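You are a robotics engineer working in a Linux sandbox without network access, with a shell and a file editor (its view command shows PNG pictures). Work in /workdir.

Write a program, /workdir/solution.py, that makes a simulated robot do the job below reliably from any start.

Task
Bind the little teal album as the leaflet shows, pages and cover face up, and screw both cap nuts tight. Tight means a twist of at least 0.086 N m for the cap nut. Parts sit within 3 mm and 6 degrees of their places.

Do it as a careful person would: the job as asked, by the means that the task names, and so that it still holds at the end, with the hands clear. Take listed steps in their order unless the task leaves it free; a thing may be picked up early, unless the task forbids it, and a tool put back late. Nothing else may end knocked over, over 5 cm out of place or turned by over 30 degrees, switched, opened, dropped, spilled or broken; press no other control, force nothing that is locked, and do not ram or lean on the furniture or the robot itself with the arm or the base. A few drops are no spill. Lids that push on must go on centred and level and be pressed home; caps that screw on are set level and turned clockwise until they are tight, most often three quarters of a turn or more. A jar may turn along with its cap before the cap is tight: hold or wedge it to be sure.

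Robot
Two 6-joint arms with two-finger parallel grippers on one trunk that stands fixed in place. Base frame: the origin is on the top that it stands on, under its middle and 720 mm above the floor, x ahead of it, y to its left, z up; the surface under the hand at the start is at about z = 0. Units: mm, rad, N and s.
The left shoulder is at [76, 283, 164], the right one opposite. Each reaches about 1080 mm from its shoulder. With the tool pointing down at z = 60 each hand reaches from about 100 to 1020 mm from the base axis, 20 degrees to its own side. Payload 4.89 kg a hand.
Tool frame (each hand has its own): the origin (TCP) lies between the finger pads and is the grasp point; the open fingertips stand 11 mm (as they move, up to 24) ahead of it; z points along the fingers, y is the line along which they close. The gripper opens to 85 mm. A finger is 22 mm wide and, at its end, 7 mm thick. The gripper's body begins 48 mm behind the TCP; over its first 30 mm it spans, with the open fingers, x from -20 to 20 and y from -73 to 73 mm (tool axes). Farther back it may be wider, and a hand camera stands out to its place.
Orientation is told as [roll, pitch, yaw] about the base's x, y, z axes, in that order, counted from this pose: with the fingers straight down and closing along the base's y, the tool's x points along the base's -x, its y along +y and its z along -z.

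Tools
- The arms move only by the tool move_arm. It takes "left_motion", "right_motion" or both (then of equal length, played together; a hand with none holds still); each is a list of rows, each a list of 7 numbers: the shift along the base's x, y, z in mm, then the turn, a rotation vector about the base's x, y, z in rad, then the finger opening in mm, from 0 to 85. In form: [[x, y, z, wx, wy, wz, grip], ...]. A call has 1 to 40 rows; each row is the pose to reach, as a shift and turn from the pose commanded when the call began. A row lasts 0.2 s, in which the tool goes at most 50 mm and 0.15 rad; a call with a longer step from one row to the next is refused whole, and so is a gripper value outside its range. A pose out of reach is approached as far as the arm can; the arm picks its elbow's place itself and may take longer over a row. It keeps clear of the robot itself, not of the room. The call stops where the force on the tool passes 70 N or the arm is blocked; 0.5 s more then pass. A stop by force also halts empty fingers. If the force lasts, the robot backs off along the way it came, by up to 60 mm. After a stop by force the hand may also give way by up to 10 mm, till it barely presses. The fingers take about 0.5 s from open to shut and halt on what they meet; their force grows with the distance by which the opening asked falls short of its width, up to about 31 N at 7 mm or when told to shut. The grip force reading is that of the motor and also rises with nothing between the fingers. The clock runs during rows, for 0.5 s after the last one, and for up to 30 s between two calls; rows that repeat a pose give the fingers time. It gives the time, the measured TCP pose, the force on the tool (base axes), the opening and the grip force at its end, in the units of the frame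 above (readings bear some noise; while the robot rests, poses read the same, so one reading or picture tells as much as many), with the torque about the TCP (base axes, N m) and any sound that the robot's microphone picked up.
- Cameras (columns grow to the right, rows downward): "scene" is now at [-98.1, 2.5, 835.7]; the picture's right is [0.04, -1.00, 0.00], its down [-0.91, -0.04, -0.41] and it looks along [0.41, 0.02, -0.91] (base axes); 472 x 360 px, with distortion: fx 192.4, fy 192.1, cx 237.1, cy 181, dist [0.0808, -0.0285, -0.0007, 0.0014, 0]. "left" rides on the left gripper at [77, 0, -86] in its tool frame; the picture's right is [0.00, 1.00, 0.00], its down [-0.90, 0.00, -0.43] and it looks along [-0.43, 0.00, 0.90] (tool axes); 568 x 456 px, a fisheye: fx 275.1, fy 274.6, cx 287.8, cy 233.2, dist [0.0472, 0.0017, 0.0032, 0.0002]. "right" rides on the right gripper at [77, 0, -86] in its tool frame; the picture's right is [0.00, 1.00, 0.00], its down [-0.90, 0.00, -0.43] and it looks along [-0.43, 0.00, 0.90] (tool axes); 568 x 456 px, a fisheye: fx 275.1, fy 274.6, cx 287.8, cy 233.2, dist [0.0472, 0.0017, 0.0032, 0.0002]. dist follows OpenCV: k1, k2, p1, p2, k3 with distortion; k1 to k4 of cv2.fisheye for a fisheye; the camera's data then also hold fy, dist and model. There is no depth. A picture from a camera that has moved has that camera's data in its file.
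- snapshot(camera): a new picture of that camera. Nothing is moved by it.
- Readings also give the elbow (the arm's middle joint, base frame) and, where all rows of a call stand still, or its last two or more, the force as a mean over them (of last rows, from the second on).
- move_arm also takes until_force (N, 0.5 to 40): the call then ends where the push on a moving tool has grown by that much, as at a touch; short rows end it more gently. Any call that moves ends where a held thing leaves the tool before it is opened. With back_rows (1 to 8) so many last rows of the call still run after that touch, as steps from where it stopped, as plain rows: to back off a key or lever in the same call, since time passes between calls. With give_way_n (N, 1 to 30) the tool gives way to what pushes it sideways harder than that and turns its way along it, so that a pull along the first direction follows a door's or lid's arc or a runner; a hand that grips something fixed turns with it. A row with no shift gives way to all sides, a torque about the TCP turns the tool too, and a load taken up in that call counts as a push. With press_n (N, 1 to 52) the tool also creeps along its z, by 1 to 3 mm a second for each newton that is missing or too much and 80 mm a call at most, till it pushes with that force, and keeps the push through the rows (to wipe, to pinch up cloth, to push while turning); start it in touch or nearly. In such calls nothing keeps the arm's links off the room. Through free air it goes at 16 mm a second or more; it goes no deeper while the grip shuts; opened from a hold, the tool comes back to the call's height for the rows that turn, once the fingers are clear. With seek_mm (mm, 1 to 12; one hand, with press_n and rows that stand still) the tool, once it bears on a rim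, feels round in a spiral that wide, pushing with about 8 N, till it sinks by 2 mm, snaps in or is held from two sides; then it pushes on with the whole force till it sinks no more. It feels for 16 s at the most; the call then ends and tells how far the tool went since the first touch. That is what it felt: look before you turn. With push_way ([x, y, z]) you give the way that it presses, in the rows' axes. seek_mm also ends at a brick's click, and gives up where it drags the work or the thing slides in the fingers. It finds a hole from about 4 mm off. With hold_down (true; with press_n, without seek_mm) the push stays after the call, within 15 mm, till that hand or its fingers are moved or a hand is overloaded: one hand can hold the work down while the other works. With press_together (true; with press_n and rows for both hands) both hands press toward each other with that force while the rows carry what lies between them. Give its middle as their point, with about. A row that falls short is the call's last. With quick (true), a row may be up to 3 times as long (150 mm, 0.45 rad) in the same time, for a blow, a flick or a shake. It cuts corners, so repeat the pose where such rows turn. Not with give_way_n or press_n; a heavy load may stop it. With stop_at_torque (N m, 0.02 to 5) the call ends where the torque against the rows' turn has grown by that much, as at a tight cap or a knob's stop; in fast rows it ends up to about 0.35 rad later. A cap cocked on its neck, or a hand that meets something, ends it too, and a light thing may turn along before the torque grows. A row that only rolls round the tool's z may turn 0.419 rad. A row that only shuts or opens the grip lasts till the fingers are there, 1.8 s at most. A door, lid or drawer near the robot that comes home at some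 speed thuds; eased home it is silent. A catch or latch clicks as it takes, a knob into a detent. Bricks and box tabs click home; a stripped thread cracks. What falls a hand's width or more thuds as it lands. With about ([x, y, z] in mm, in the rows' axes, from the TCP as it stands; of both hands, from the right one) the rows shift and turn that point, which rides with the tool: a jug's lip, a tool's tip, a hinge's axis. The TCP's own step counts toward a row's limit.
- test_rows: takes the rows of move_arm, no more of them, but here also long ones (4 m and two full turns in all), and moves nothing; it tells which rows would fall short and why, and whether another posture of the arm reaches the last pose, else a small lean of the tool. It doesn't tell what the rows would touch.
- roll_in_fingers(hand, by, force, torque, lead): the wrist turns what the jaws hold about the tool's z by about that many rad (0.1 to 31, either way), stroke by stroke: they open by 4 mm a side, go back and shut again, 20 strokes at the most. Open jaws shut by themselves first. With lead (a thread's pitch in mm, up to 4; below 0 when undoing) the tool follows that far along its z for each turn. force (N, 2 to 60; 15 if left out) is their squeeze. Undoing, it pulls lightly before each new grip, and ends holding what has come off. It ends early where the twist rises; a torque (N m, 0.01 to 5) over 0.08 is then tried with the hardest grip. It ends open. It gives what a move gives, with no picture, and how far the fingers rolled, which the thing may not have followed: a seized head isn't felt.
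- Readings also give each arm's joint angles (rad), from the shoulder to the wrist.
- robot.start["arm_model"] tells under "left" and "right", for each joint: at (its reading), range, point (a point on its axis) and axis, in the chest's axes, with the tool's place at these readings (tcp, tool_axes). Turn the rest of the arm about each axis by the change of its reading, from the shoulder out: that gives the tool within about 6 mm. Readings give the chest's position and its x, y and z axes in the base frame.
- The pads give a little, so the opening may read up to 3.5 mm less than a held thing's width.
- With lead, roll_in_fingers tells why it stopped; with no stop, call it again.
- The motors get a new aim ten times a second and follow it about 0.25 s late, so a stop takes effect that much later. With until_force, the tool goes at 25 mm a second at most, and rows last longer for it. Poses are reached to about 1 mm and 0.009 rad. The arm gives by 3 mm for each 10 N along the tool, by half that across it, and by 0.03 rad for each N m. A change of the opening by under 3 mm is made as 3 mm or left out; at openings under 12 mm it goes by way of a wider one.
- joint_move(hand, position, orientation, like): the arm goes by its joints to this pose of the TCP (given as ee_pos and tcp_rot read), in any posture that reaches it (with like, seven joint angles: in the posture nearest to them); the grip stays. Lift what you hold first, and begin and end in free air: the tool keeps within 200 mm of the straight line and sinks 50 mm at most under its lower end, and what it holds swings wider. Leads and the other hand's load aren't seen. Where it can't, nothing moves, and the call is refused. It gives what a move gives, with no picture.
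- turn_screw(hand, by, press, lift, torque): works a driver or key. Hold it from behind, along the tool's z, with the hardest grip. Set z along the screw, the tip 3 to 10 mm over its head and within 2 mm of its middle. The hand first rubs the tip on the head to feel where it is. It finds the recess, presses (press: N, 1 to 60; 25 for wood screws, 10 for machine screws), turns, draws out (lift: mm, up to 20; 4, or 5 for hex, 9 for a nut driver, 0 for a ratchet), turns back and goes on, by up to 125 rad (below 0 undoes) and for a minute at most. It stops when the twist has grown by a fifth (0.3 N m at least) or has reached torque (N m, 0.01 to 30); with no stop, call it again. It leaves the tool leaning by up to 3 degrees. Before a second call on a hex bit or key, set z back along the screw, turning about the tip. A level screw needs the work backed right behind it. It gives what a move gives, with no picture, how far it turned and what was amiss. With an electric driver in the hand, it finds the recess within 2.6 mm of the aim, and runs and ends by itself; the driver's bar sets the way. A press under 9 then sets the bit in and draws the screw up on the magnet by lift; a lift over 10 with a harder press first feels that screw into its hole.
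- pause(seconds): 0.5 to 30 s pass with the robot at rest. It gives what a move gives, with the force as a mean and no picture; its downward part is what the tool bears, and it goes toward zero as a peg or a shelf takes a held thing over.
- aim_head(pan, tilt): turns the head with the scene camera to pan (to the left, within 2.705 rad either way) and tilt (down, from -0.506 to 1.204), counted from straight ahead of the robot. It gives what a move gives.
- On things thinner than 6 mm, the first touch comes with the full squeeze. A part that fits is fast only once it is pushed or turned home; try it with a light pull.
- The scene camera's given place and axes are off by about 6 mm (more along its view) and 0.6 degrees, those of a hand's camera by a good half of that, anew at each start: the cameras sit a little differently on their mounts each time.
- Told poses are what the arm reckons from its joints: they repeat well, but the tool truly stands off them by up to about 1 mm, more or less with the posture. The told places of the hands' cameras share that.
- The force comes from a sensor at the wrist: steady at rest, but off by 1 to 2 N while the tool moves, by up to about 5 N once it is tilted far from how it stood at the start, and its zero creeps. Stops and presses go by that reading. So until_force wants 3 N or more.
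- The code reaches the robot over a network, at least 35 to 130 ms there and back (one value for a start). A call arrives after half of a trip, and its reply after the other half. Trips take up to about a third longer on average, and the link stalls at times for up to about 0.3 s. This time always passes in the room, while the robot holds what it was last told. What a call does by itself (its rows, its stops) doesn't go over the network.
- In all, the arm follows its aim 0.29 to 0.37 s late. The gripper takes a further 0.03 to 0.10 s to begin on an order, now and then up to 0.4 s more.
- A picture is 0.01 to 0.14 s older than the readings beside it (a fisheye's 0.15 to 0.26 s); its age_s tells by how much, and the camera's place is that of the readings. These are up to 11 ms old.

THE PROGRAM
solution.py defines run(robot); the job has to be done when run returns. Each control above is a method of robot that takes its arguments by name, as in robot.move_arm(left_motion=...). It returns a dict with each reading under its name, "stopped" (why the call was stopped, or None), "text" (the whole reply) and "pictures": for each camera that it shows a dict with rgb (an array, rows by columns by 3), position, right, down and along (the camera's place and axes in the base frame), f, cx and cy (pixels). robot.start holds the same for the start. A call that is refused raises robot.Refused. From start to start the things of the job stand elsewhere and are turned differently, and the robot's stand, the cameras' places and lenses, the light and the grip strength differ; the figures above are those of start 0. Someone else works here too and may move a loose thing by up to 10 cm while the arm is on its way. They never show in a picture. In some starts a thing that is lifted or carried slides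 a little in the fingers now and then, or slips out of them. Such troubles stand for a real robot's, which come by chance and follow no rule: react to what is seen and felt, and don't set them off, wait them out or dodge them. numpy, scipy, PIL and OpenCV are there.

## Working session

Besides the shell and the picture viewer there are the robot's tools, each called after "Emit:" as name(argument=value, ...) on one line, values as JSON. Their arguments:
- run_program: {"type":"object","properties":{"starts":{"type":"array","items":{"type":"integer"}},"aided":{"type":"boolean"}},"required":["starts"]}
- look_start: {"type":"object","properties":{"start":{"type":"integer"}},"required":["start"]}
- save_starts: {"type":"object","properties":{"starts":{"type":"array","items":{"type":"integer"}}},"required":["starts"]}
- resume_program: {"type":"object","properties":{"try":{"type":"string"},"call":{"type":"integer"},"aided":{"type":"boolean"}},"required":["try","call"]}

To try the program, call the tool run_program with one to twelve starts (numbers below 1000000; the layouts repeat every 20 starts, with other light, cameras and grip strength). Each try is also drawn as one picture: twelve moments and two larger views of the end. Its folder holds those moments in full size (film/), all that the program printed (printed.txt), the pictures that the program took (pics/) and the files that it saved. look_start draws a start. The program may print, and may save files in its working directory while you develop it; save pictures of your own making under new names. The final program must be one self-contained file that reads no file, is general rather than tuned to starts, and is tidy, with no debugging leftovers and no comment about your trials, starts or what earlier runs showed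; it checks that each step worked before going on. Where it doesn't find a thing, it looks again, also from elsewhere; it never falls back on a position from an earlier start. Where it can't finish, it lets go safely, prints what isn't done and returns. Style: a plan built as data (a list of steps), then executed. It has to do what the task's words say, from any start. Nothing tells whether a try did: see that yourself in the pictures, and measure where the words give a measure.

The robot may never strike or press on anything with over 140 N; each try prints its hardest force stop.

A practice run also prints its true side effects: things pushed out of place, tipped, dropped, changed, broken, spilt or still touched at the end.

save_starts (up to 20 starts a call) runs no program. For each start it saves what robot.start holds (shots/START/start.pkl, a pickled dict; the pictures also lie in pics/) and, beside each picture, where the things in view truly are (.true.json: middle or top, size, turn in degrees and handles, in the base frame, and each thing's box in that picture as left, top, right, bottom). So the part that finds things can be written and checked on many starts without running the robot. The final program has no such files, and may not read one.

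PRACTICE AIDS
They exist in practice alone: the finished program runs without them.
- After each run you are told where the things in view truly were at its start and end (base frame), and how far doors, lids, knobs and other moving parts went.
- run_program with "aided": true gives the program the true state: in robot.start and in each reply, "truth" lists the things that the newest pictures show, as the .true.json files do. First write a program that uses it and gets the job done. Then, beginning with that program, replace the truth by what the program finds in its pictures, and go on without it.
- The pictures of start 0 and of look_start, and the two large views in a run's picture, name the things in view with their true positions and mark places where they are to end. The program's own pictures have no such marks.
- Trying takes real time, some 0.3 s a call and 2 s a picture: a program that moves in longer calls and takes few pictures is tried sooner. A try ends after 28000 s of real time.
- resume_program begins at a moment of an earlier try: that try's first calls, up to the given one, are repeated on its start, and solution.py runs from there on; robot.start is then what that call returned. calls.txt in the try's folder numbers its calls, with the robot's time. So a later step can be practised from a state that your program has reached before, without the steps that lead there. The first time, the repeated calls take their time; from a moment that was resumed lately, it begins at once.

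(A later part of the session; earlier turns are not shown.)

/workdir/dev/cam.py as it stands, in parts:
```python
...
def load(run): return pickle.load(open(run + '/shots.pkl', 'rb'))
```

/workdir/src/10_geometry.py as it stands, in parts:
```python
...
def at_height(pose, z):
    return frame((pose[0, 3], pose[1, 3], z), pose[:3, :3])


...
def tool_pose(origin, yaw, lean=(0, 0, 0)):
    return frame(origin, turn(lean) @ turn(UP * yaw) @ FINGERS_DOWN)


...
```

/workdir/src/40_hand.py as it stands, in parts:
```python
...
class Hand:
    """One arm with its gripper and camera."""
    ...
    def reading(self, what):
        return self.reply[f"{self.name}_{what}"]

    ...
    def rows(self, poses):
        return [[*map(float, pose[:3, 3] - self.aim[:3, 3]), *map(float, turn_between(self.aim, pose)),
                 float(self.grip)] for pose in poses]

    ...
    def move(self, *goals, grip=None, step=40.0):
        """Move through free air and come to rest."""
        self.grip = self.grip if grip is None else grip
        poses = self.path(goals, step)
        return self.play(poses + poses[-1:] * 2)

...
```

```bash
cd /workdir && cat src/20_vision.py
```

```text
# ---------------------------------------------------------------- pictures

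def tint_of(rgb, grey):
    """Redness, blueness and brightness of colours, as logs relative to the board's grey."""
    logs = np.log((np.maximum(rgb, 0) + 4) / (grey + 4))
    return np.stack([logs[..., 0] - logs[..., 1], logs[..., 2] - logs[..., 1], logs.mean(-1)], -1)


def likeness(tints, kind):
    """From 0 to 1: how much these tints look like that kind of part."""
    red, blue, _ = kind.tint
    spread = (0.07 + 0.2 * abs(red), 0.07 + 0.3 * abs(blue),
              {NUT: 1.0, CREAM: 0.22}.get(kind, 0.4))
    return np.exp(-0.5 * (((tints - kind.tint) / spread) ** 2).sum(-1))


class Eye:
    """A hand camera: where it sits on the tool, as told and in truth, and its colour cast."""

    def __init__(self, mount):
        self.mount = mount
        self.error = np.eye(4)
        self.grey = None


def told_camera(picture):
    axes = np.stack([picture["right"], picture["down"], picture["along"]], 1)
    return frame(picture["position"], Rotation.from_matrix(axes).as_matrix())


class View:
    """One picture from a hand camera."""

    def __init__(self, picture, eye, opening):
        self.rgb = np.asarray(picture["rgb"], np.float32)
        self.told = told_camera(picture)
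        self.focal = np.array([picture["f"], picture["fy"]])
        self.centre = np.array([picture["cx"], picture["cy"]])
        self.lens = np.r_[np.asarray(picture["dist"], float)[3::-1], 1.0]
        self.eye, self.opening = eye, opening

    @property
    def camera(self):
        return self.told @ self.eye.error

    @property
    def tool(self):
        return self.told @ inverse(self.eye.mount)

    def project(self, points):
        local = placed(inverse(self.camera), points)
        angle = np.arctan2(np.linalg.norm(local[..., :2], axis=-1), local[..., 2])
        radius = angle * np.polyval(self.lens, angle ** 2)
        return self.centre + self.focal * unit(local[..., :2]) * radius[..., None]

    def pixels(self, spots):
        spots = np.atleast_2d(np.asarray(spots, np.float32).T).T
        sheet = spots.reshape(-1, spots.shape[-2], 2)
        found = cv2.remap(self.rgb, sheet, None, cv2.INTER_CUBIC, borderMode=cv2.BORDER_REPLICATE)
        return found.reshape(*spots.shape[:-1], 3)

    def colours(self, points):
        return self.pixels(self.project(points))

    def sees(self, points, screens=()):
        """Which points lie in the picture, not hidden by the gripper or the given boxes."""
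        spots = self.project(points)
        size = np.array(self.rgb.shape[1::-1])
        seen = ((spots > 4) & (spots < size - 5)).all(-1)
        seen &= np.linalg.norm((spots - self.centre) / self.focal, axis=-1) < 1.08
        for box in [*self.gripper(), *screens]:
            seen &= ~box.blocks(self.camera[:3, 3], points)
        return seen

    def gripper(self):
        tool, gap, tip = self.tool, self.opening / 2, tip_reach(self.opening)
        boxes = [Box.spanning(tool, (-40, 40), (-45, 45), (-120, -50))]
        for side in (-1, 1):
            for x, y, z in ((12.5, (gap - 1.5, gap + 9), (tip - 15, tip + 1.5)),
                            (12.5, (gap - 1.5, gap + 15), (tip - 42, tip - 15)),
                            (21, (gap - 3, gap + 34), (tip - 62, tip - 36)),
                            (21, (min(gap - 6, 12), 75), (-70, tip - 50))):
                boxes.append(Box.spanning(tool, (-x, x), side * np.array(y), z))
        return boxes

    def plan(self, z, step, reach=260):
        """The picture redrawn from straight above on a level plane: points, colours, seen."""
        offsets = np.arange(-reach, reach + step, step)
        x, y = np.meshgrid(offsets + self.camera[0, 3], offsets + self.camera[1, 3])
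        points = np.stack([x, y, np.full_like(x, z)], -1)
        return points, self.colours(points), self.sees(points)


def board_grey(views):
    """The board's colour: the commonest dull colour below the cameras."""
    dull = []
    for view in views:
        _, colours, seen = view.plan(BOARD_THICKNESS, 4, 160)
        colours = colours[seen]
        tints = tint_of(colours, np.full(3, 100.0))
        dull.append(colours[(np.abs(tints[:, 0] + 0.1) < 0.25) & (np.abs(tints[:, 1] - 0.1) < 0.17)])
    dull = np.concatenate(dull)
    return np.median(dull, 0) if len(dull) else np.array([95.0, 104.0, 112.0])


# ---------------------------------------------------------------- fitting outlines

def flat_outline(kind):
    """Points on the top face's rim and holes, the way out of the face at each, and which
    side (0 to 3) or hole (4, 5) each belongs to."""
    points, outward, groups = [], [], []
    along = np.linspace(-1, 1, 32) * (kind.length / 2 - 3)
    across = np.linspace(-1, 1, 14 if kind.width > 20 else 6) * (kind.width / 2 - 2.5)
    angles = np.arange(12) * np.pi / 6
    ring = np.stack([np.cos(angles), np.sin(angles), 0 * angles], 1)
    for index, side in enumerate((-1, 1)):
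        rims = [(grid(along, [side * kind.width / 2], [0]), [0, side, 0], index),
                (grid([side * kind.length / 2], across, [0]), [side, 0, 0], 2 + index)]
        if kind.hole_y is not None:
            rims.append((ring * HOLE_RADIUS + [side * HOLE_X, kind.hole_y, 0], -ring, 4 + index))
        for rim, way, group in rims:
            points.append(rim)
            outward.append(np.broadcast_to(way, rim.shape))
            groups.append(np.full(len(rim), group))
    return np.concatenate(points), np.concatenate(outward), np.concatenate(groups)


def nut_outline(eye):
    """The nut's silhouette from this place (in its own frame): points, way out, way along."""
    radius, top, bottom = NUT.width / 2, -NUT_DOME, -NUT.thickness
    angles = np.arange(32) * np.pi / 16
    ring = np.stack([np.cos(angles), np.sin(angles), 0 * angles], 1)
    wall_seen = ring @ eye > radius
    points, along = [], []
    for z, face_seen in ((top, eye[2] > top), (bottom, eye[2] < bottom)):
        rim = ring[wall_seen != face_seen]
        points.append(rim * radius + UP * z)
        along.append(np.cross(UP, rim))
    distance = np.hypot(*eye[:2])
    if distance > 4 * radius:
        for side in (-1, 1):
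            angle = np.arctan2(eye[1], eye[0]) + side * np.arccos(radius / distance)
            points.append(grid([radius * np.cos(angle)], [radius * np.sin(angle)],
                               np.linspace(bottom + 1.5, top - 1.5, 5)))
            along.append(np.tile(UP, (5, 1)))
    points = np.concatenate(points)
    return points, unit(points - UP * (top + bottom) / 2), np.concatenate(along)


def outline(kind, pose, view):
    if kind is NUT:
        points, outward, along = nut_outline(placed(inverse(pose), view.camera[:3, 3]))
        groups = np.zeros(len(points), int)
    else:
        points, outward, groups = flat_outline(kind)
        along = np.cross(UP, outward)
    return placed(pose, points), outward @ pose[:3, :3].T, along @ pose[:3, :3].T, groups


def find_edges(view, kind, points, outward, along, reach):
    """Look up to `reach` pixels across each outline point for the place where the part's
    colour ends. Gives those places, the directions looked along and the contrast there."""
    spots = view.project(points)
    tangent = unit(view.project(points + 0.1 * along) - spots)
    normal = tangent[:, ::-1] * [1, -1]
    normal *= np.sign(((view.project(points + 0.1 * outward) - spots) * normal).sum(1))[:, None]
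    steps = np.arange(-reach - 3, reach + 3.1, 0.25)
    line = spots[:, None] + steps[:, None] * normal[:, None]
    profile = sum(view.pixels(line + k * tangent[:, None]) for k in (-1, 0, 1)) / 3
    like = likeness(tint_of(profile, view.eye.grey), kind)[:, steps < reach - 2.5]
    own = like >= 0.7 * np.percentile(like, 85)
    if kind is NUT:
        profile = 300 * (profile + 2) / (profile + 2).sum(-1, keepdims=True)
    colour = np.median(profile[:, steps < reach - 2.5][own], 0)
    away = np.linalg.norm(profile - colour, axis=-1)
    middle = np.arange(12, len(steps) - 12)
    score = (away[:, middle + 4] - away[:, middle - 4]) \
        / (1 + (away[:, middle - 10] / (0.22 * np.linalg.norm(colour))) ** 4) \
        * np.exp(-0.5 * (steps[middle] / (1.2 * reach)) ** 2)
    best, rows = middle[score.argmax(1)], np.arange(len(points))
    near = profile[rows[:, None], best[:, None] + np.arange(-12, 13)]
    away = np.linalg.norm(near - near[:, 1:5].mean(1, keepdims=True), axis=-1)
    rise = away[:, 10:-4] - away[:, 4:-10]
    peak = rise[:, 1:-1].argmax(1) + 1
    before, at, after = rise[rows, peak - 1], rise[rows, peak], rise[rows, peak + 1]
    fraction = np.clip(0.5 * (before - after) / np.minimum(before - 2 * at + after, -1e-6), -1, 1)
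    offset = steps[best] + 0.25 * (peak - 5 + fraction)
    return spots + offset[:, None] * normal, normal, np.minimum(at, 2 * score.max(1))


@dataclass
class Fit:
    """An outline laid on pictures. `support` is the share of its visible points that met
    an edge, overall and for each side and hole; `seen` is the share of it in view."""
    pose: np.ndarray
    support: float
    sides: np.ndarray
    seen: float


LOOSE = (6.0, 6.0, 6.0, 0.2, 0.2, 0.2)


def fit_outline(kind, pose, views, reaches=(8, 5, 3, 2), freedom=LOOSE, screens=(), eye=None):
    """Move the pose till the part's outline lies on the edges in all views. `freedom` is how
    far it may be off, in shift and turn. With `eye`, that camera's mounting is fitted too."""
    stiffness = 1 / np.r_[freedom, [5.0] * 3 + [0.01] * 3 if eye else [1e-6] * 6] ** 2
    travel = np.zeros(12)
    for reach in reaches:
        rows, misses, contrasts, groups, total = [], [], [], [], 0
        for view in views:
            points, outward, along, group = outline(kind, pose, view)
            seen = view.sees(points, screens)
            total = max(total, len(points))
            if seen.sum() < 6:
                continue
            points = points[seen]
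            edges, normal, contrast = find_edges(view, kind, points, outward[seen], along[seen], reach)
            spots, camera = view.project(points), view.camera
            slope = np.stack([((view.project(points + 0.05 * axis) - spots) * normal).sum(1) / 0.05
                              for axis in np.eye(3)], 1)
            rows.append(np.hstack([slope, np.cross(points - pose[:3, 3], slope), -slope @ camera[:3, :3],
                                   -np.cross(points - camera[:3, 3], slope) @ camera[:3, :3]]))
            misses.append(((edges - spots) * normal).sum(1))
            contrasts.append(contrast)
            groups.append(group[seen])
        if not rows:
            return Fit(pose, 0.0, np.zeros(6), 0.0)
        seen = max(map(len, rows)) / total
        rows, misses, contrasts, groups = map(np.concatenate, (rows, misses, contrasts, groups))
        trust, step = np.clip((contrasts - 4) / 16, 0, 1), np.zeros(12)
        for scale in np.geomspace(reach, 0.2 * reach, 8):
            weight = 2 * trust / (1 + ((misses - rows @ step) / scale) ** 2) ** 2
            step = np.linalg.solve((rows.T * weight) @ rows + np.diag(stiffness),
                                   (rows.T * weight) @ misses - stiffness * travel)
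        travel += step
        pose = frame(pose[:3, 3] + step[:3], turn(step[3:6]) @ pose[:3, :3])
        if eye:
            eye.error = eye.error @ frame(step[6:9], turn(step[9:]))
    met = (np.abs(misses - rows @ step) < 0.9) & (contrasts > 7)
    sides = np.array([met[groups == k].mean() if (groups == k).sum() > 2 else np.nan for k in range(6)])
    return Fit(pose, float(met.mean()), sides, seen)
```

```bash
cd /workdir && cat src/40_hand.py && cat dev/e6.py && cat dev/mont.py
```

```text
# ---------------------------------------------------------------- the hands

WRIST_OFFSET = 134.0
WRIST_SWEEP = 2.85


class Hand:
    """One arm with its gripper and camera."""

    def __init__(self, robot, name):
        self.robot, self.name = robot, name
        self.side = 1 if name == "left" else -1
        self.base = np.array(robot.start["arm_model"][name]["point"][0][:2])
        self.reply = robot.start
        self.bias = np.zeros(3)
        self.aim = self.pose
        self.grip = 85.0
        self.eye = Eye(inverse(self.pose) @ told_camera(robot.start["pictures"][name]))
        self.sightings = []

    def reading(self, what):
        return self.reply[f"{self.name}_{what}"]

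    @property
    def pose(self):
        axes = Rotation.from_euler("xyz", self.reading("tcp_rot")).as_matrix() @ FINGERS_DOWN
        return frame(self.reading("ee_pos") + self.bias, axes)

    @property
    def opening(self):
        return self.reading("opening")

    def wrist_angle(self, tool):
        """How far the last joint stands from the middle of its range in this pose."""
        x, y = tool[:2, 3] - 140 * tool[:2, 2] - self.base
        pan = np.arctan2(y, x) + self.side * np.arcsin(min(1.0, WRIST_OFFSET / np.hypot(x, y)))
        return wrapped(yaw_and_lean(tool)[0] - pan), pan

    def way(self, start, goal, step, turn_step=0.13):
        """Poses along the straight line, turning the way that the wrist's range allows."""
        yaws = [sum(self.wrist_angle(pose)) for pose in (start, goal)]
        leans = [yaw_and_lean(pose)[1] for pose in (start, goal)]
        angle = np.hypot(yaws[1] - yaws[0], np.linalg.norm(leans[1] - leans[0]))
        shift = goal[:3, 3] - start[:3, 3]
        count = int(np.ceil(max(np.linalg.norm(shift) / step, angle / turn_step, 0.5)))
        return [tool_pose(start[:3, 3] + t * shift, yaws[0] + t * (yaws[1] - yaws[0]),
                          leans[0] + t * (leans[1] - leans[0])) for t in np.arange(1, count + 1) / count]

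    def path(self, goals, step):
        poses = [self.aim]
        for goal in goals:
            poses += self.way(poses[-1], goal, step)
        return poses[1:]

    def rows(self, poses):
        return [[*map(float, pose[:3, 3] - self.aim[:3, 3]), *map(float, turn_between(self.aim, pose)),
                 float(self.grip)] for pose in poses]

    def play(self, poses, **options):
        """Run through the poses. Gives the reason for a stop, or None."""
        while poses:
            count = 1
            while count < min(len(poses), 40) and np.linalg.norm(turn_between(self.aim, poses[count])) < 2.7:
                count += 1
            self.reply = self.robot.move_arm(**{f"{self.name}_motion": self.rows(poses[:count])}, **options)
            self.aim, poses = poses[count - 1], poses[count:]
            miss = self.pose[:3, 3] - self.aim[:3, 3]
            if self.reply["stopped"] or np.linalg.norm(miss) > 6:
                self.aim = self.pose
                return self.reply["stopped"] or "fell short"
            if not options and np.linalg.norm(miss) < 1.5:
                self.aim = frame(self.aim[:3, 3] + 0.3 * miss,
                                 turn(0.3 * turn_between(self.aim, self.pose)) @ self.aim[:3, :3])
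        return None

    def move(self, *goals, grip=None, step=40.0):
        """Move through free air and come to rest."""
        self.grip = self.grip if grip is None else grip
        poses = self.path(goals, step)
        return self.play(poses + poses[-1:] * 2)

    def feel(self, goal, force=3.0, step=1.0):
        """Move slowly toward the goal; True if something was touched on the way."""
        return self.play(self.path([goal], step), until_force=force) is not None

        self.grip = opening
        self.reply = self.robot.move_arm(**{f"{self.name}_motion": self.rows([self.aim] * 3)})

    def look(self):
        picture = self.robot.snapshot(camera=self.name)["pictures"][self.name]
        self.sightings.append((shifted(self.pose, -self.bias), told_camera(picture)))
        return View(picture, self.eye, self.opening)

    def reconcile(self):
        """Tie the pose readings to the cameras' told places, which are the steadier of the two."""
        system = np.vstack([np.hstack([tool[:3, :3], np.eye(3)]) for tool, _ in self.sightings])
        gaps = np.concatenate([camera[:3, 3] - tool[:3, 3] for tool, camera in self.sightings])
        found = np.linalg.solve(system.T @ system + np.diag([0, 0, 0, 0.1, 0.1, 1.0]), system.T @ gaps)
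        axes = Rotation.from_matrix([tool[:3, :3].T @ camera[:3, :3] for tool, camera in self.sightings])
        self.eye.mount = frame(found[:3], axes.mean().as_matrix())
        self.aim, self.bias = shifted(self.aim, found[3:] - self.bias), found[3:]


import pickle
def run(robot):
    H = {n: Hand(robot, n) for n in ('left', 'right')}
    log = open('log.txt', 'w')
    data = {'left': {}, 'right': {}}
    def park(h): return h.move(at_height(h.aim, 330), tool_pose((400, 540 * h.side, 330), 0))
    for h in H.values(): park(h)
    for h in H.values():
        h.move(tool_pose((330, 400 * h.side, 330), 0))
        vs = []
        for y in (400, 240, 80):
            s = h.move(tool_pose((335, y * h.side, 225), 0))
            vs.append(h.look())
        data[h.name]['survey'] = vs
        truth = robot.snapshot(camera='scene')['truth']
        b = np.array([t for t in truth if t['name'] == 'back cover' or t['name'] == 'album project board'][0]['centre'])
        if b[2] < 10: b[0] -= 40
        h.move(tool_pose((b[0] - 8, b[1], 60), 0), grip=14)
        h.move(tool_pose((b[0] - 8, b[1], 39), 0))
        h.feel(tool_pose((b[0] - 8, b[1], 28), 0))
        data[h.name]['touch'] = h.pose[2, 3] - tip_reach(h.opening)
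        h.move(tool_pose((b[0], b[1], 65), 0)); h.grip = 85
        vs = []
        for z, yaw, ahead in ((60, 0, 25), (60, 1.57, 10), (140, 1.57, 40), (140, 0, 40), (140, -1.57, 40), (60, -1.57, 10)):
            s = h.move(tool_pose((b[0], b[1], z), yaw) @ frame((-ahead, 0, 0)))
            vs.append(h.look())
        data[h.name]['cal'] = vs
        h.reconcile()
        print(h.name, data[h.name]['touch'], h.bias.round(2), h.eye.mount[:3, 3].round(2), file=log)
        h.move(tool_pose((b[0], b[1], 150), 0))
        if h.name == 'right' and b[0] < 260:
            for p in ((240, -345, 35), (200, -380, 30), (150, -200, 30), (130, 0, 30), (240, 345, 35)):
                for yaw in (1.57, -1.57):
                    g = tool_pose(p, yaw)
                    r = robot.test_rows(right_motion=h.rows([at_height(g, 120), g]))
                    print(p, yaw, {k: v for k, v in r.items() if k not in ('truth', 'pictures')}, file=log)
        park(h)
    data['truth'] = truth
    pickle.dump({'truth': truth, **{n: dict(touch=data[n]['touch'], mount=H[n].eye.mount, **{k: [{**{a: b for a, b in v.__dict__.items() if a != 'eye'}, 'rgb': v.rgb.astype(np.uint8)} for v in data[n][k]] for k in ('survey', 'cal')}) for n in H}}, open('data.pkl', 'wb'))
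    log.close()
import sys, cv2, numpy as np
out=sys.argv[1]; sc=float(sys.argv[2]); cols=int(sys.argv[3]); rot=sys.argv[4]=='r'
ims=[]
for f in sys.argv[5:]:
    im=cv2.imread(f)
    if rot: im=im[::-1,::-1]
    im=cv2.resize(im,None,fx=sc,fy=sc,interpolation=cv2.INTER_CUBIC if sc>=1 else cv2.INTER_AREA)
    cv2.putText(im,f.split('/')[-1],(5,15),0,0.5,(0,255,255),1)
    ims.append(im)
H=max(i.shape[0] for i in ims); W=max(i.shape[1] for i in ims)
rows=(len(ims)+cols-1)//cols
M=np.zeros((rows*H,cols*W,3),np.uint8)
for k,i in enumerate(ims):
    M[k//cols*H:k//cols*H+i.shape[0],k%cols*W:k%cols*W+i.shape[1]]=i
cv2.imwrite(out,M)
```

View /workdir/start0/pics/000_scene.png

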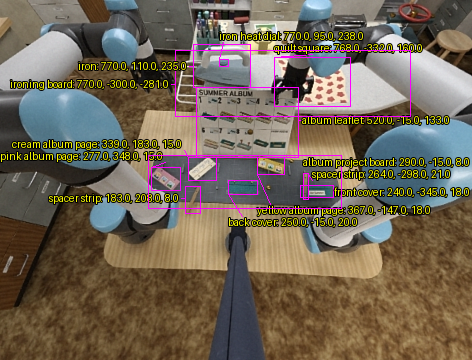

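```bash
cd /workdir && cat runs/010_start0/log.txt; ls runs/010_start0 runs/010_start0/pics; cat runs/010_start0/calls.txt | cut -c1-150 | head -60; cat lay.py; cat shots/0/pics/000_scene.true.json | head -c 3000
```

```text
left 9.299999999999997 [0.03 0.67 0.  ] [ 7.687e+01  1.000e-02 -8.608e+01]
right 9.300584115338225 [-0.34  0.06  0.  ] [ 7.682e+01 -2.000e-02 -8.600e+01]
(240, -345, 35) 1.57 {'stopped': None, 'text': "right hand would fall short: row 1, 2 (row 1: the arm would meet the robot's body; short by 35.0 mm and 0.157 rad; no clear posture reaches the last pose from here; it does with the tool turned by [-0.192, -0.192, 0.0] rad about the base axes)", 'right hand would fall short': "row 1, 2 (row 1: the arm would meet the robot's body; short by 35.0 mm and 0.157 rad; no clear posture reaches the last pose from here; it does with the tool turned by [-0.192, -0.192, 0.0] rad about the base axes)"}
(240, -345, 35) -1.57 {'stopped': None, 'text': "right hand would fall short: row 1, 2 (row 1: the arm would meet the robot's body; short by 34.0 mm and 0.157 rad; no clear posture reaches the last pose from here; it does with the tool turned by [0.0, 0.262, 0.0] rad about the base axes)", 'right hand would fall short': "row 1, 2 (row 1: the arm would meet the robot's body; short by 34.0 mm and 0.157 rad; no clear posture reaches the last pose from here; it does with the tool turned by [0.0, 0.262, 0.0] rad about the base axes)"}
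(200, -380, 30) 1.57 {'stopped': None, 'text': "right hand would fall short: row 1, 2 (row 1: the arm would meet the robot's body; short by 101.0 mm and 0.419 rad; no clear posture reaches the last pose from here; it does with the tool turned by [-0.367, 0.367, 0.0] rad about the base axes)", 'right hand would fall short': "row 1, 2 (row 1: the arm would meet the robot's body; short by 101.0 mm and 0.419 rad; no clear posture reaches the last pose from here; it does with the tool turned by [-0.367, 0.367, 0.0] rad about the base axes)"}
(200, -380, 30) -1.57 {'stopped': None, 'text': "right hand would fall short: row 1, 2 (row 1: the arm would meet the robot's body; short by 102.0 mm and 0.436 rad; no clear posture reaches the last pose from here; it does with the tool turned by [0.0, 0.524, 0.0] rad about the base axes)", 'right hand would fall short': "row 1, 2 (row 1: the arm would meet the robot's body; short by 102.0 mm and 0.436 rad; no clear posture reaches the last pose from here; it does with the tool turned by [0.0, 0.524, 0.0] rad about the base axes)"}
(150, -200, 30) 1.57 {'stopped': None, 'text': "right hand would fall short: row 2 (row 2: the arm would meet the robot's body; short by 11.0 mm and 0.0 rad; no clear posture reaches the last pose from here; it does with the tool turned by [0.0, -0.262, 0.0] rad about the base axes)", 'right hand would fall short': "row 2 (row 2: the arm would meet the robot's body; short by 11.0 mm and 0.0 rad; no clear posture reaches the last pose from here; it does with the tool turned by [0.0, -0.262, 0.0] rad about the base axes)"}
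(150, -200, 30) -1.57 {'stopped': None, 'text': "right hand would fall short: row 2 (row 2: the arm would meet the robot's body; short by 10.0 mm and 0.0 rad; no clear posture reaches the last pose from here; it does with the tool turned by [0.0, 0.262, 0.0] rad about the base axes)", 'right hand would fall short': "row 2 (row 2: the arm would meet the robot's body; short by 10.0 mm and 0.0 rad; no clear posture reaches the last pose from here; it does with the tool turned by [0.0, 0.262, 0.0] rad about the base axes)"}
(130, 0, 30) 1.57 {'stopped': None, 'text': 'every row is in reach', 'every row is in reach': ''}
(130, 0, 30) -1.57 {'stopped': None, 'text': 'every row is in reach', 'every row is in reach': ''}
(240, 345, 35) 1.57 {'stopped': None, 'text': 'right hand would fall short: row 1, 2 (row 1: the arm would meet the other arm; short by 159.0 mm and 0.698 rad; no clear posture reaches the last pose from here)', 'right hand would fall short': 'row 1, 2 (row 1: the arm would meet the other arm; short by 159.0 mm and 0.698 rad; no clear posture reaches the last pose from here)'}
(240, 345, 35) -1.57 {'stopped': None, 'text': 'right hand would fall short: row 1, 2 (row 1: the arm would meet the other arm; short by 186.0 mm and 0.803 rad; no clear posture reaches the last pose from here)', 'right hand would fall short': 'row 1, 2 (row 1: the arm would meet the other arm; short by 186.0 mm and 0.803 rad; no clear posture reaches the last pose from here)'}
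runs/010_start0:
calls.txt
data.pkl
film
film.png
log.txt
pics
printed.txt
solution.py

runs/010_start0/pics:
000_left.json
000_left.png
000_right.json
000_right.png
000_scene.json
000_scene.png
006_left.json
006_left.png
009_left.json
009_left.png
011_left.json
011_left.png
012_scene.json
012_scene.png
019_left.json
019_left.png
022_left.json
022_left.png
024_left.json
024_left.png
027_left.json
027_left.png
029_left.json
029_left.png
032_left.json
032_left.png
038_right.json
038_right.png
041_right.json
041_right.png
043_right.json
043_right.png
044_scene.json
044_scene.png
051_right.json
051_right.png
054_right.json
054_right.png
056_right.json
056_right.png
059_right.json
059_right.png
061_right.json
061_right.png
064_right.json
064_right.png
1 2.9 s move_arm
2 6.4 s move_arm
3 8.3 s move_arm
4 10.0 s move_arm
5 10.1 s snapshot
6 12.2 s move_arm
7 12.3 s snapshot
8 14.2 s move_arm
9 14.3 s snapshot
10 14.3 s snapshot
11 16.6 s move_arm
12 17.9 s move_arm
13 20.3 s move_arm
14 21.6 s move_arm
15 22.9 s move_arm
16 22.9 s snapshot
17 26.7 s move_arm
18 26.7 s snapshot
19 28.4 s move_arm
20 28.5 s snapshot
21 32.2 s move_arm
22 32.3 s snapshot
23 36.0 s move_arm
24 36.1 s snapshot
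25 37.8 s move_arm
26 37.9 s snapshot
27 41.6 s move_arm
28 46.7 s move_arm
29 48.6 s move_arm
30 50.3 s move_arm
31 50.4 s snapshot
32 52.5 s move_arm
33 52.6 s snapshot
34 54.5 s move_arm
35 54.6 s snapshot
36 54.7 s snapshot
37 57.0 s move_arm
38 58.3 s move_arm
39 60.5 s move_arm
40 61.8 s move_arm
41 63.1 s move_arm
42 63.2 s snapshot
43 66.9 s move_arm
44 67.0 s snapshot
45 68.7 s move_arm
46 68.8 s snapshot
47 72.5 s move_arm
48 72.5 s snapshot
49 76.3 s move_arm
50 76.3 s snapshot
51 78.0 s move_arm
52 78.1 s snapshot
53 81.8 s move_arm
54 81.9 s test_rows
55 82.0 s test_rows
56 82.1 s test_rows
57 82.1 s test_rows
58 82.2 s test_rows
59 82.3 s test_rows
60 82.4 s test_rows
import json,pickle,sys
for s in range(20):
    seen={}
    for c in ('scene','left','right'):
        for t in json.load(open(f'shots/{s}/pics/000_{c}.true.json'))['things']:
            seen[(t['name'],tuple(t.get('centre',[])))]=t
    d=pickle.load(open(f'shots/{s}/start.pkl','rb'))
    print('== start',s,d['left_ee_pos'],d['right_ee_pos'],d['head pan, tilt'], d['chest position'])
    for k in sorted(seen):
        t=seen[k]
        if any(w in k[0] for w in('iron','quilt')): continue
        print('   ',t['name'].ljust(22),t.get('centre'),t.get('size'),t.get('yaw'),t.get('tilt'),t.get('foot_top_z'))
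{"time_s": 0.0, "things": [{"name": "yellow album page", "centre": [367.0, -147.0, 18.0], "size": [130.0, 56.0, 5.0], "yaw": -105.0, "tilt": 7, "foot_top_z": [6.0, 29.0], "box": [257, 157, 284, 174]}, {"name": "spacer strip", "centre": [183.0, 208.0, 8.0], "size": [130.0, 14.0, 3.0], "yaw": -17.0, "tilt": 0, "foot_top_z": [6.0, 9.0], "box": [185, 186, 200, 213]}, {"name": "pink album page", "centre": [277.0, 348.0, 15.0], "size": [130.0, 56.0, 5.0], "yaw": -122.0, "tilt": 6, "foot_top_z": [6.0, 24.0], "box": [151, 167, 180, 190]}, {"name": "spacer strip", "centre": [264.0, -298.0, 21.0], "size": [130.0, 14.0, 3.0], "yaw": 171.0, "tilt": 0, "foot_top_z": [19.0, 22.0], "box": [303, 173, 308, 199]}, {"name": "cream album page", "centre": [339.0, 183.0, 15.0], "size": [130.0, 56.0, 2.0], "yaw": 139.0, "tilt": 7, "foot_top_z": [6.0, 24.0], "box": [188, 157, 216, 180]}, {"name": "front cover", "centre": [240.0, -345.0, 18.0], "size": [134.0, 57.0, 3.0], "yaw": -88.0, "tilt": 0, "foot_top_z": [16.0, 19.0], "box": [300, 185, 333, 197]}, {"name": "cap nut", "centre": [398.0, -250.0, 12.0], "size": [18.0, 18.0, 12.0], "yaw": 81.0, "tilt": 0, "foot_top_z": [6.0, 18.0]}, {"name": "cap nut", "centre": [252.0, -133.0, 12.0], "size": [18.0, 18.0, 12.0], "yaw": -104.0, "tilt": 0, "foot_top_z": [6.0, 18.0]}, {"name": "album leaflet", "centre": [520.0, -15.0, 133.0], "size": [420.0, 193.0, 265.0], "yaw": -90.0, "tilt": 0, "foot_top_z": [0.0, 265.0], "box": [196, 87, 298, 157]}, {"name": "quilt square", "centre": [768.0, -332.0, 160.0], "corners": [[624.0, -484.0, 161.0], [927.0, -468.0, 167.0], [923.0, -160.0, 160.0], [619.0, -178.0, 163.0]], "top_z": 167.0, "own_corners": [[923.0, -160.0, 160.0], [619.0, -178.0, 163.0], [624.0, -484.0, 161.0], [927.0, -468.0, 167.0]], "lies_open": 1.0, "box":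 [274, 57, 350, 106]}, {"name": "ironing board", "centre": [770.0, -300.0, -281.0], "size": [1251.0, 380.0, 881.0], "yaw": -90.0, "tilt": 0, "foot_top_z": [-722.0, 159.0], "handles": [[584.0, -300.0, 144.0]], "box": [175, 50, 410, 116]}, {"name": "iron heat dial", "centre": [770.0, 95.0, 238.0], "handles": [[770.0, 95.0, 239.0]], "moves": "turns", "axis": [0.0, 0.0, -1.0], "pivot": [770.0, 95.0, 233.0], "now": 0.0, "shut_open": [0.0, 270.0], "box": [219, 59, 228, 66]}, {"name": "iron", "centre": [770.0, 110.0, 235.0], "size": [280.0, 115.0, 151.0], "yaw": -90.0, "tilt": 0, "foot_top_z": [159.0, 311.0], "handles": [[770.0, 100.0, 288.0]], "box": [193, 44, 250, 87]}, {"name": "album project board", "centre": [290.0, -15.0, 8.0], "size": [880.0, 240.0, 16.0], "yaw": -90.0, "tilt": 0, "foot_top_z": [0.0, 16.0], "box": [148, 155, 341, 208]}, {"name": "back cover", "centre": [250.0, -15.0, 20.0], "size": [134.0, 57.0, 27.0], "yaw": -90.0, "tilt": 0, "foot_top_z": [6.0, 33.0], "box": [228, 180, 257, 194]}]}
```

```bash
cd /workdir && cat > dev/truth.py <<'EOF'
import json,pickle,glob
import numpy as np
def things(s):
    seen={}
    for c in ('scene','left','right'):
        for t in json.load(open(f'/workdir/shots/{s}/pics/000_{c}.true.json'))['things']:
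            if 'centre' in t: seen[(t['name'],tuple(t['centre']))]=t
    for f in glob.glob(f'/workdir/runs/00[45]_start{s}/shots.pkl'):
        d=pickle.load(open(f,'rb'))
        for sh in d:
            tr = sh.get('truth') if isinstance(sh,dict) else None
            for t in tr or []:
                if 'centre' in t and not any(k[0]==t['name'] and np.linalg.norm(np.array(k[1])-t['centre'])<8 for k in seen): seen[(t['name'],tuple(t['centre']))]=t
    return [t for k,t in sorted(seen.items()) if not any(w in k[0] for w in('iron','quilt'))]
if __name__=='__main__':
    for s in range(20):
        o=[]
        T=things(s)
        for t in T:
            c=np.array(t['centre'])
            r=min(np.hypot(c[0]-60,c[1]-420),np.hypot(c[0]-60,c[1]+420))
            if r<262: o.append(f"{t['name'][:6]} {c.astype(int)} y{t['yaw']:.0f} t{t['tilt']} r{r:.0f}")
        print(s,len(T),o)
EOF
python3 dev/truth.py; python3 -c "
import pickle
d=pickle.load(open('runs/004_start0/shots.pkl','rb')); print(type(d), len(d), d[0].keys() if isinstance(d[0],dict) else type(d[0]))
s=pickle.load(open('shots/0/start.pkl','rb')); print(s['arm_model']['right'])
"; cat dev/base.py
```

```text
0 11 ['front  [ 240 -345   18] y-88 t0 r195', 'pink a [277 348  15] y-122 t6 r229', 'spacer [183 208   8] y-17 t0 r245', 'spacer [ 264 -298   21] y171 t0 r238']
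1 11 ['front  [ 290 -395   18] y-88 t0 r231']
2 11 ['front  [ 290 -395   18] y-88 t0 r231', 'spacer [ 246 -288    8] y155 t0 r228']
3 11 ['front  [ 290 -395   18] y-88 t0 r231']
4 11 ['front  [ 290 -395   18] y-88 t0 r231']
5 11 ['front  [ 290 -395   18] y-88 t0 r231']
6 11 ['front  [ 290 -395   18] y-88 t0 r231']
7 11 ['cap nu [ 211 -224    6] y-56 t0 r247', 'front  [ 290 -395   18] y-88 t0 r231']
8 11 ['front  [ 290 -395   18] y-88 t0 r231']
9 11 ['front  [ 290 -295   18] y-88 t0 r262']
10 11 ['front  [ 290 -395   18] y-88 t0 r231']
11 11 ['cap nu [ 275 -289   12] y-147 t0 r252', 'front  [ 290 -395   18] y-88 t0 r231']
12 11 ['front  [ 290 -395   18] y-88 t0 r231']
13 11 ['cap nu [ 226 -299   12] y55 t0 r205', 'front  [ 290 -395   18] y-88 t0 r231']
14 11 ['front  [ 290 -395   18] y-88 t0 r231', 'spacer [ 240 -237    8] y2 t0 r257']
15 11 ['front  [ 290 -345   18] y-88 t0 r242', 'spacer [ 215 -249   12] y134 t12 r231']
16 11 ['cap nu [ 302 -345   12] y111 t0 r253', 'front  [ 240 -345   18] y-88 t0 r195']
17 11 ['front  [ 290 -395   18] y-88 t0 r231']
18 11 ['cap nu [ 245 -242   12] y-68 t0 r257', 'front  [ 290 -395   18] y-88 t0 r231']
19 11 ['cap nu [ 213 -267    9] y-146 t29 r216', 'front  [ 290 -395   18] y-88 t0 r231']
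<class 'list'> 8 dict_keys(['pic', 'cam', 'tag', 'truth', 'read'])
{'at': [0.21607, 0.06964, 0.0, 1.71897, 1.78896, 1.57062, 0.21712], 'range': [[-2.96706, 2.96706], [-1.65806, 1.95477], [0.0, 0.0], [0.03491, 2.86234], [-1.15192, 4.76475], [-2.96706, 2.96706], [-3.05433, 3.05433]], 'point': [[60.0, -420.0, 0.0], [30.4, -285.2, 0.0], [30.4, -285.2, 0.0], [87.4, -406.8, 424.0], [461.2, -324.8, 339.3], [434.0, -200.7, 339.3], [531.7, -179.3, 239.3]], 'axis': [[0.0, 0.0, 1.0], [-0.2144, 0.9768, 0.0], [0.0, 0.0, 0.0], [-0.2144, 0.9768, 0.0], [0.2144, -0.9768, 0.0], [-0.9768, -0.2144, -0.0003], [0.0002, 0.0002, -1.0]], 'slides': [False, False, False, False, False, False, False], 'tcp': [531.7, -179.2, 97.3], 'tool_axes': [[-1.0, 0.0011, -0.0002], [0.0011, 1.0, 0.0002], [0.0002, 0.0002, -1.0]]}
import pickle
import numpy as np
from scipy.spatial.transform import Rotation as Rot

R0 = np.diag([-1.0, 1.0, -1.0])

def rpy(r, p, y):
    return Rot.from_euler('xyz', [r, p, y]).as_matrix() @ R0

class Arms:
    def __init__(s, robot):
        s.r = robot; s.last = robot.start; s.grip = {'left': 85., 'right': 85.}; s.shots = []
    def pose(s, h):
        return np.array(s.last[h + '_ee_pos'], float), rpy(*s.last[h + '_tcp_rot'])
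    def rows(s, h, p, R, grip, v=45., w=0.14):
        p0, Ra = s.pose(h)
        d = np.asarray(p, float) - p0
        rv = Rot.from_matrix(R @ Ra.T).as_rotvec()
        n = int(max(1, np.ceil(np.linalg.norm(d) / v), np.ceil(np.linalg.norm(rv) / w)))
        return [[*map(float, d * k / n), *map(float, rv * k / n), float(grip)] for k in range(1, n + 1)]
    def go(s, h, p, R=None, grip=None, v=45., w=0.14, **kw):
        if R is None: R = s.pose(h)[1]
        if grip is not None: s.grip[h] = grip
        rows = s.rows(h, p, R, s.grip[h], v, w)
        s.last = s.r.move_arm(**{h + '_motion': rows}, **kw)
        if s.last['stopped']: print('STOP', s.last['stopped'])
        return s.last
    def snap(s, cam, tag=''):
        r = s.r.snapshot(camera=cam)
        pic = r['pictures'][cam]
        s.shots.append(dict(pic=pic, cam=cam, tag=tag, truth=r.get('truth'), read={k: v for k, v in s.last.items() if k not in ('pictures', 'truth')}))
        return pic
    def dump(s, name='shots.pkl'):
        pickle.dump(s.shots, open(name, 'wb'))
```

```bash
cd /workdir && cat > dev/e7.py <<'EOF'
def run(robot):
    H = {n: Hand(robot, n) for n in ('left', 'right')}
    log = open('log.txt', 'w')
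    for h in H.values(): h.move(at_height(h.aim, 340), tool_pose((400, 540 * h.side, 340), 0))
    L, R = H['left'], H['right']
    for act, idle in ((L, R), (R, L)):
      for park in ((500, 350, 650), (380, 300, 720), (600, 450, 600), (300, 600, 650)):
        s = idle.move(tool_pose((park[0], park[1] * idle.side, park[2]), 0))
        print('idle', idle.name, park, s, idle.reading('joint angles'), idle.reading('elbow'), file=log)
        act.move(tool_pose((330, 60 * act.side, 200), 0))
        for p in ((240, 345, 35), (226, 299, 30), (213, 267, 30), (200, 380, 30), (150, 250, 30), (260, 450, 30), (200, 480, 30)):
            o = []
            for yaw in (1.57, -1.57):
                g = tool_pose((p[0], p[1] * idle.side, p[2]), yaw)
                r = robot.test_rows(**{act.name + '_motion': act.rows([at_height(g, 120), g])})
                o.append(r['text'][:130].replace('hand would fall short', ''))
            print('   ', p, o[0], '|', o[1][:12], file=log)
        act.move(tool_pose((330, 300 * act.side, 340), 0), tool_pose((400, 540 * act.side, 340), 0))
      idle.move(tool_pose((400, 540 * idle.side, 340), 0))
    log.close()
EOF
cat src/10_geometry.py src/20_vision.py src/40_hand.py dev/e7.py > solution.py
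```

```text
(no output)
```

Emit:
run_program(starts=[0], aided=true)

```text
start 0: the program ran to its end; ended at 102 s after 140 calls; force stops 0; side effects: none; picture: runs/011_start0/film.png
truly, at the start (base frame, mm): yellow album page middle [367.0, -147.0, 18.0], turned -105.0 degrees; spacer strip middle [183.0, 208.0, 8.0], turned -17.0 degrees; pink album page middle [277.0, 348.0, 15.0], turned -122.0 degrees; spacer strip middle [264.0, -298.0, 21.0], turned 171.0 degrees; cream album page middle [339.0, 183.0, 15.0], turned 139.0 degrees; front cover middle [240.0, -345.0, 18.0], turned -88.0 degrees; cap nut middle [398.0, -250.0, 12.0], turned 81.0 degrees; cap nut middle [252.0, -133.0, 12.0], turned -104.0 degrees; album leaflet middle [520.0, -15.0, 133.0], turned -90.0 degrees; quilt square middle [768.0, -332.0, 160.0], its own corners [[923.0, -160.0, 160.0], [619.0, -178.0, 163.0], [624.0, -484.0, 161.0], [927.0, -468.0, 167.0]], 100% lying open; ironing board middle [770.0, -300.0, -281.0], turned -90.0 degrees; iron heat dial middle [770.0, 95.0, 238.0], turned to 0.0 degrees (shut 0.0, open 270.0); iron middle [770.0, 110.0, 235.0], turned -90.0 degrees; album project board middle [290.0, -15.0, 8.0], turned -90.0 degrees; back cover middle [250.0, -15.0, 20.0], turned -90.0 degrees
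truly, at the end (base frame, mm): yellow album page middle [367.0, -147.0, 18.0], turned -105.0 degrees; spacer strip middle [183.0, 208.0, 8.0], turned -17.0 degrees; pink album page middle [277.0, 348.0, 15.0], turned -122.0 degrees; spacer strip middle [264.0, -298.0, 21.0], turned 171.0 degrees; cream album page middle [339.0, 183.0, 15.0], turned 139.0 degrees; front cover middle [240.0, -345.0, 18.0], turned -88.0 degrees; cap nut middle [398.0, -250.0, 12.0], turned 81.0 degrees; cap nut middle [252.0, -133.0, 12.0], turned -104.0 degrees
truly, parts that move: iron heat dial turns from 0 (shut) to 270 (open) degrees: 0 at the start, 0 to 0 on the way, 0 at the end
```

```bash
cd /workdir && cat runs/011_start0/log.txt | cut -c1-200
```

```text
idle right (500, 350, 650) None [-0.147, 0.208, 0.0, 0.443, 0.651, 1.571, -0.145] [148.1, -425.9, 580.1]
    (240, 345, 35) left : row 1 (row 1: the arm would meet the other arm; short by 5.0 mm and 0.017 rad; another posture of the  | left : row 1
    (226, 299, 30) left : row 1, 2 (row 1: the arm would meet the other arm; short by 43.0 mm and 0.175 rad; another posture of  | left : row 1
    (213, 267, 30) left : row 1, 2 (row 1: the arm would meet the other arm; short by 38.0 mm and 0.157 rad; no clear posture re | left : row 1
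    (200, 380, 30) left : row 1, 2 (row 1: the arm would meet the other arm; short by 122.0 mm and 0.401 rad; no clear posture r | left : row 1
    (150, 250, 30) left : row 1, 2 (row 1: the arm would meet the other arm; short by 113.0 mm and 0.489 rad; no clear posture r | left : row 1
    (260, 450, 30) every row is in reach | every row is
    (200, 480, 30) left : row 1, 2 (row 1: the arm would meet the other arm; short by 165.0 mm and 0.454 rad; no clear posture r | left : row 1
idle right (380, 300, 720) fell short [-0.068, 0.276, 0.0, 0.019, 0.3, 1.571, -0.066] [176.2, -421.0, 573.0]
    (240, 345, 35) left : row 1 (row 1: the arm would meet the other arm; short by 14.0 mm and 0.052 rad; another posture of the | left : row 1
    (226, 299, 30) left : row 1 (row 1: the arm would meet the other arm; short by 17.0 mm and 0.07 rad; another posture of the  | left : row 1
    (213, 267, 30) left : row 1, 2 (row 1: the arm would meet the other arm; short by 31.0 mm and 0.14 rad; another posture of t | left : row 1
    (200, 380, 30) left : row 1, 2 (row 1: the arm would meet the other arm; short by 111.0 mm and 0.367 rad; no clear posture r | left : row 1
    (150, 250, 30) left : row 1, 2 (row 1: the arm would meet the other arm; short by 103.0 mm and 0.436 rad; no clear posture r | left : row 1
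    (260, 450, 30) left : row 1 (row 1: the arm would meet the other arm; short by 56.0 mm and 0.175 rad; another posture of the | left : row 1
    (200, 480, 30) left : row 1, 2 (row 1: the arm would meet the other arm; short by 177.0 mm and 0.489 rad; no clear posture r | left : row 1
idle right (600, 450, 600) None [-0.305, 0.36, 0.0, 0.415, 0.775, 1.571, -0.305] [205.1, -458.1, 562.0]
    (240, 345, 35) left : row 1, 2 (row 1: the arm would meet the other arm; short by 90.0 mm and 0.332 rad; no clear posture re | left : row 1
    (226, 299, 30) left : row 1, 2 (row 1: the arm would meet the other arm; short by 68.0 mm and 0.279 rad; no clear posture re | left : row 1
    (213, 267, 30) left : row 1, 2 (row 1: the arm would meet the other arm; short by 81.0 mm and 0.349 rad; no clear posture re | left : row 1
    (200, 380, 30) left : row 1, 2 (row 1: the arm would meet the other arm; short by 193.0 mm and 0.663 rad; no clear posture r | left : row 1
    (150, 250, 30) left : row 1, 2 (row 1: the arm would meet the other arm; short by 124.0 mm and 0.541 rad; no clear posture r | left : row 1
    (260, 450, 30) left : row 1, 2 (row 1: the arm would meet the other arm; short by 167.0 mm and 0.506 rad; no clear posture r | left : row 1
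    (200, 480, 30) left : row 1, 2 (row 1: the arm would meet the other arm; short by 267.0 mm and 0.733 rad; no clear posture r | left : row 1
idle right (300, 600, 650) None [-1.108, -0.173, 0.0, 0.836, 0.663, 1.569, -1.114] [34.0, -350.9, 583.0]
    (240, 345, 35) left : row 1, 2 (row 1: the arm would meet the other arm; short by 151.0 mm and 0.576 rad; no clear posture r | left : row 1
    (226, 299, 30) left : row 1, 2 (row 1: the arm would meet the other arm; short by 117.0 mm and 0.489 rad; no clear posture r | left : row 1
    (213, 267, 30) left : row 1, 2 (row 1: the arm would meet the other arm; short by 93.0 mm and 0.401 rad; no clear posture re | left : row 1
    (200, 380, 30) left : row 1, 2 (row 1: the arm would meet the other arm; short by 197.0 mm and 0.663 rad; no clear posture r | left : row 1
    (150, 250, 30) left : row 1, 2 (row 1: the arm would meet the other arm; short by 90.0 mm and 0.384 rad; no clear posture re | left : row 1
    (260, 450, 30) left : row 1, 2 (row 1: the arm would meet the other arm; short by 235.0 mm and 0.716 rad; no clear posture r | left : row 1
    (200, 480, 30) left : row 1, 2 (row 1: the arm would meet the other arm; short by 286.0 mm and 0.803 rad; no clear posture r | left : row 1
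idle left (500, 350, 650) None [-0.148, 0.213, 0.0, 0.433, 0.646, 1.567, -0.148] [150.1, 426.0, 578.8]
    (240, 345, 35) right : row 1 (row 1: the arm would meet the other arm; short by 4.0 mm and 0.017 rad; another posture of the | right : row 
    (226, 299, 30) right : row 1, 2 (row 1: the arm would meet the other arm; short by 43.0 mm and 0.175 rad; another posture of | right : row 
    (213, 267, 30) right : row 1, 2 (row 1: the arm would meet the other arm; short by 50.0 mm and 0.209 rad; no clear posture r | right : row 
    (200, 380, 30) right : row 1, 2 (row 1: the arm would meet the other arm; short by 139.0 mm and 0.471 rad; no clear posture  | right : row 
    (150, 250, 30) right : row 1, 2 (row 1: the arm would meet the other arm; short by 90.0 mm and 0.384 rad; no clear posture r | right : row 
    (260, 450, 30) every row is in reach | every row is
    (200, 480, 30) right : row 1, 2 (row 1: the arm would meet the other arm; short by 165.0 mm and 0.471 rad; no clear posture  | right : row 
idle left (380, 300, 720) fell short [-0.068, 0.257, 0.0, 0.059, 0.323, 1.571, -0.068] [168.1, 420.0, 574.9]
    (240, 345, 35) right : row 1 (row 1: the arm would meet the other arm; short by 13.0 mm and 0.052 rad; another posture of th | right : row 
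    (226, 299, 30) right : row 1 (row 1: the arm would meet the other arm; short by 17.0 mm and 0.07 rad; another posture of the | right : row 
    (213, 267, 30) right : row 1, 2 (row 1: the arm would meet the other arm; short by 36.0 mm and 0.157 rad; another posture of | right : row 
    (200, 380, 30) right : row 1, 2 (row 1: the arm would meet the other arm; short by 110.0 mm and 0.367 rad; no clear posture  | right : row 
    (150, 250, 30) right : row 1, 2 (row 1: the arm would meet the other arm; short by 86.0 mm and 0.367 rad; no clear posture r | right : row 
    (260, 450, 30) right : row 1 (row 1: the arm would meet the other arm; short by 52.0 mm and 0.157 rad; another posture of th | right : row 
    (200, 480, 30) right : row 1, 2 (row 1: the arm would meet the other arm; short by 175.0 mm and 0.489 rad; no clear posture  | right : row 
idle left (600, 450, 600) None [-0.305, 0.365, 0.0, 0.408, 0.77, 1.573, -0.305] [207.1, 459.0, 560.9]
    (240, 345, 35) right : row 1, 2 (row 1: the arm would meet the other arm; short by 109.0 mm and 0.401 rad; no clear posture  | right : row 
    (226, 299, 30) right : row 1, 2 (row 1: the arm would meet the other arm; short by 93.0 mm and 0.367 rad; no clear posture r | right : row 
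    (213, 267, 30) right : row 1, 2 (row 1: the arm would meet the other arm; short by 78.0 mm and 0.332 rad; no clear posture r | right : row 
    (200, 380, 30) right : row 1, 2 (row 1: the arm would meet the other arm; short by 181.0 mm and 0.611 rad; no clear posture  | right : row 
    (150, 250, 30) right : row 1, 2 (row 1: the arm would meet the other arm; short by 96.0 mm and 0.401 rad; no clear posture r | right : row 
    (260, 450, 30) right : row 1, 2 (row 1: the arm would meet the other arm; short by 169.0 mm and 0.524 rad; no clear posture  | right : row 
    (200, 480, 30) right : row 1, 2 (row 1: the arm would meet the other arm; short by 259.0 mm and 0.733 rad; no clear posture  | right : row 
idle left (300, 600, 650) None [-1.103, -0.171, 0.0, 0.833, 0.661, 1.574, -1.103] [34.0, 352.2, 583.2]
    (240, 345, 35) right : row 1, 2 (row 1: the arm would meet the other arm; short by 127.0 mm and 0.489 rad; no clear posture  | right : row 
    (226, 299, 30) right : row 1, 2 (row 1: the arm would meet the other arm; short by 75.0 mm and 0.297 rad; no clear posture r | right : row 
    (213, 267, 30) right : row 1, 2 (row 1: the arm would meet the other arm; short by 53.0 mm and 0.227 rad; no clear posture r | right : row 
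    (200, 380, 30) right : row 1, 2 (row 1: the arm would meet the other arm; short by 177.0 mm and 0.611 rad; no clear posture  | right : row 
    (150, 250, 30) right : row 1, 2 (row 1: the arm would meet the other arm; short by 51.0 mm and 0.209 rad; no clear posture r | right : row 
    (260, 450, 30) right : row 1, 2 (row 1: the arm would meet the other arm; short by 224.0 mm and 0.681 rad; no clear posture  | right : row 
    (200, 480, 30) right : row 1, 2 (row 1: the arm would meet the other arm; short by 279.0 mm and 0.768 rad; no clear posture  | right : row 
```

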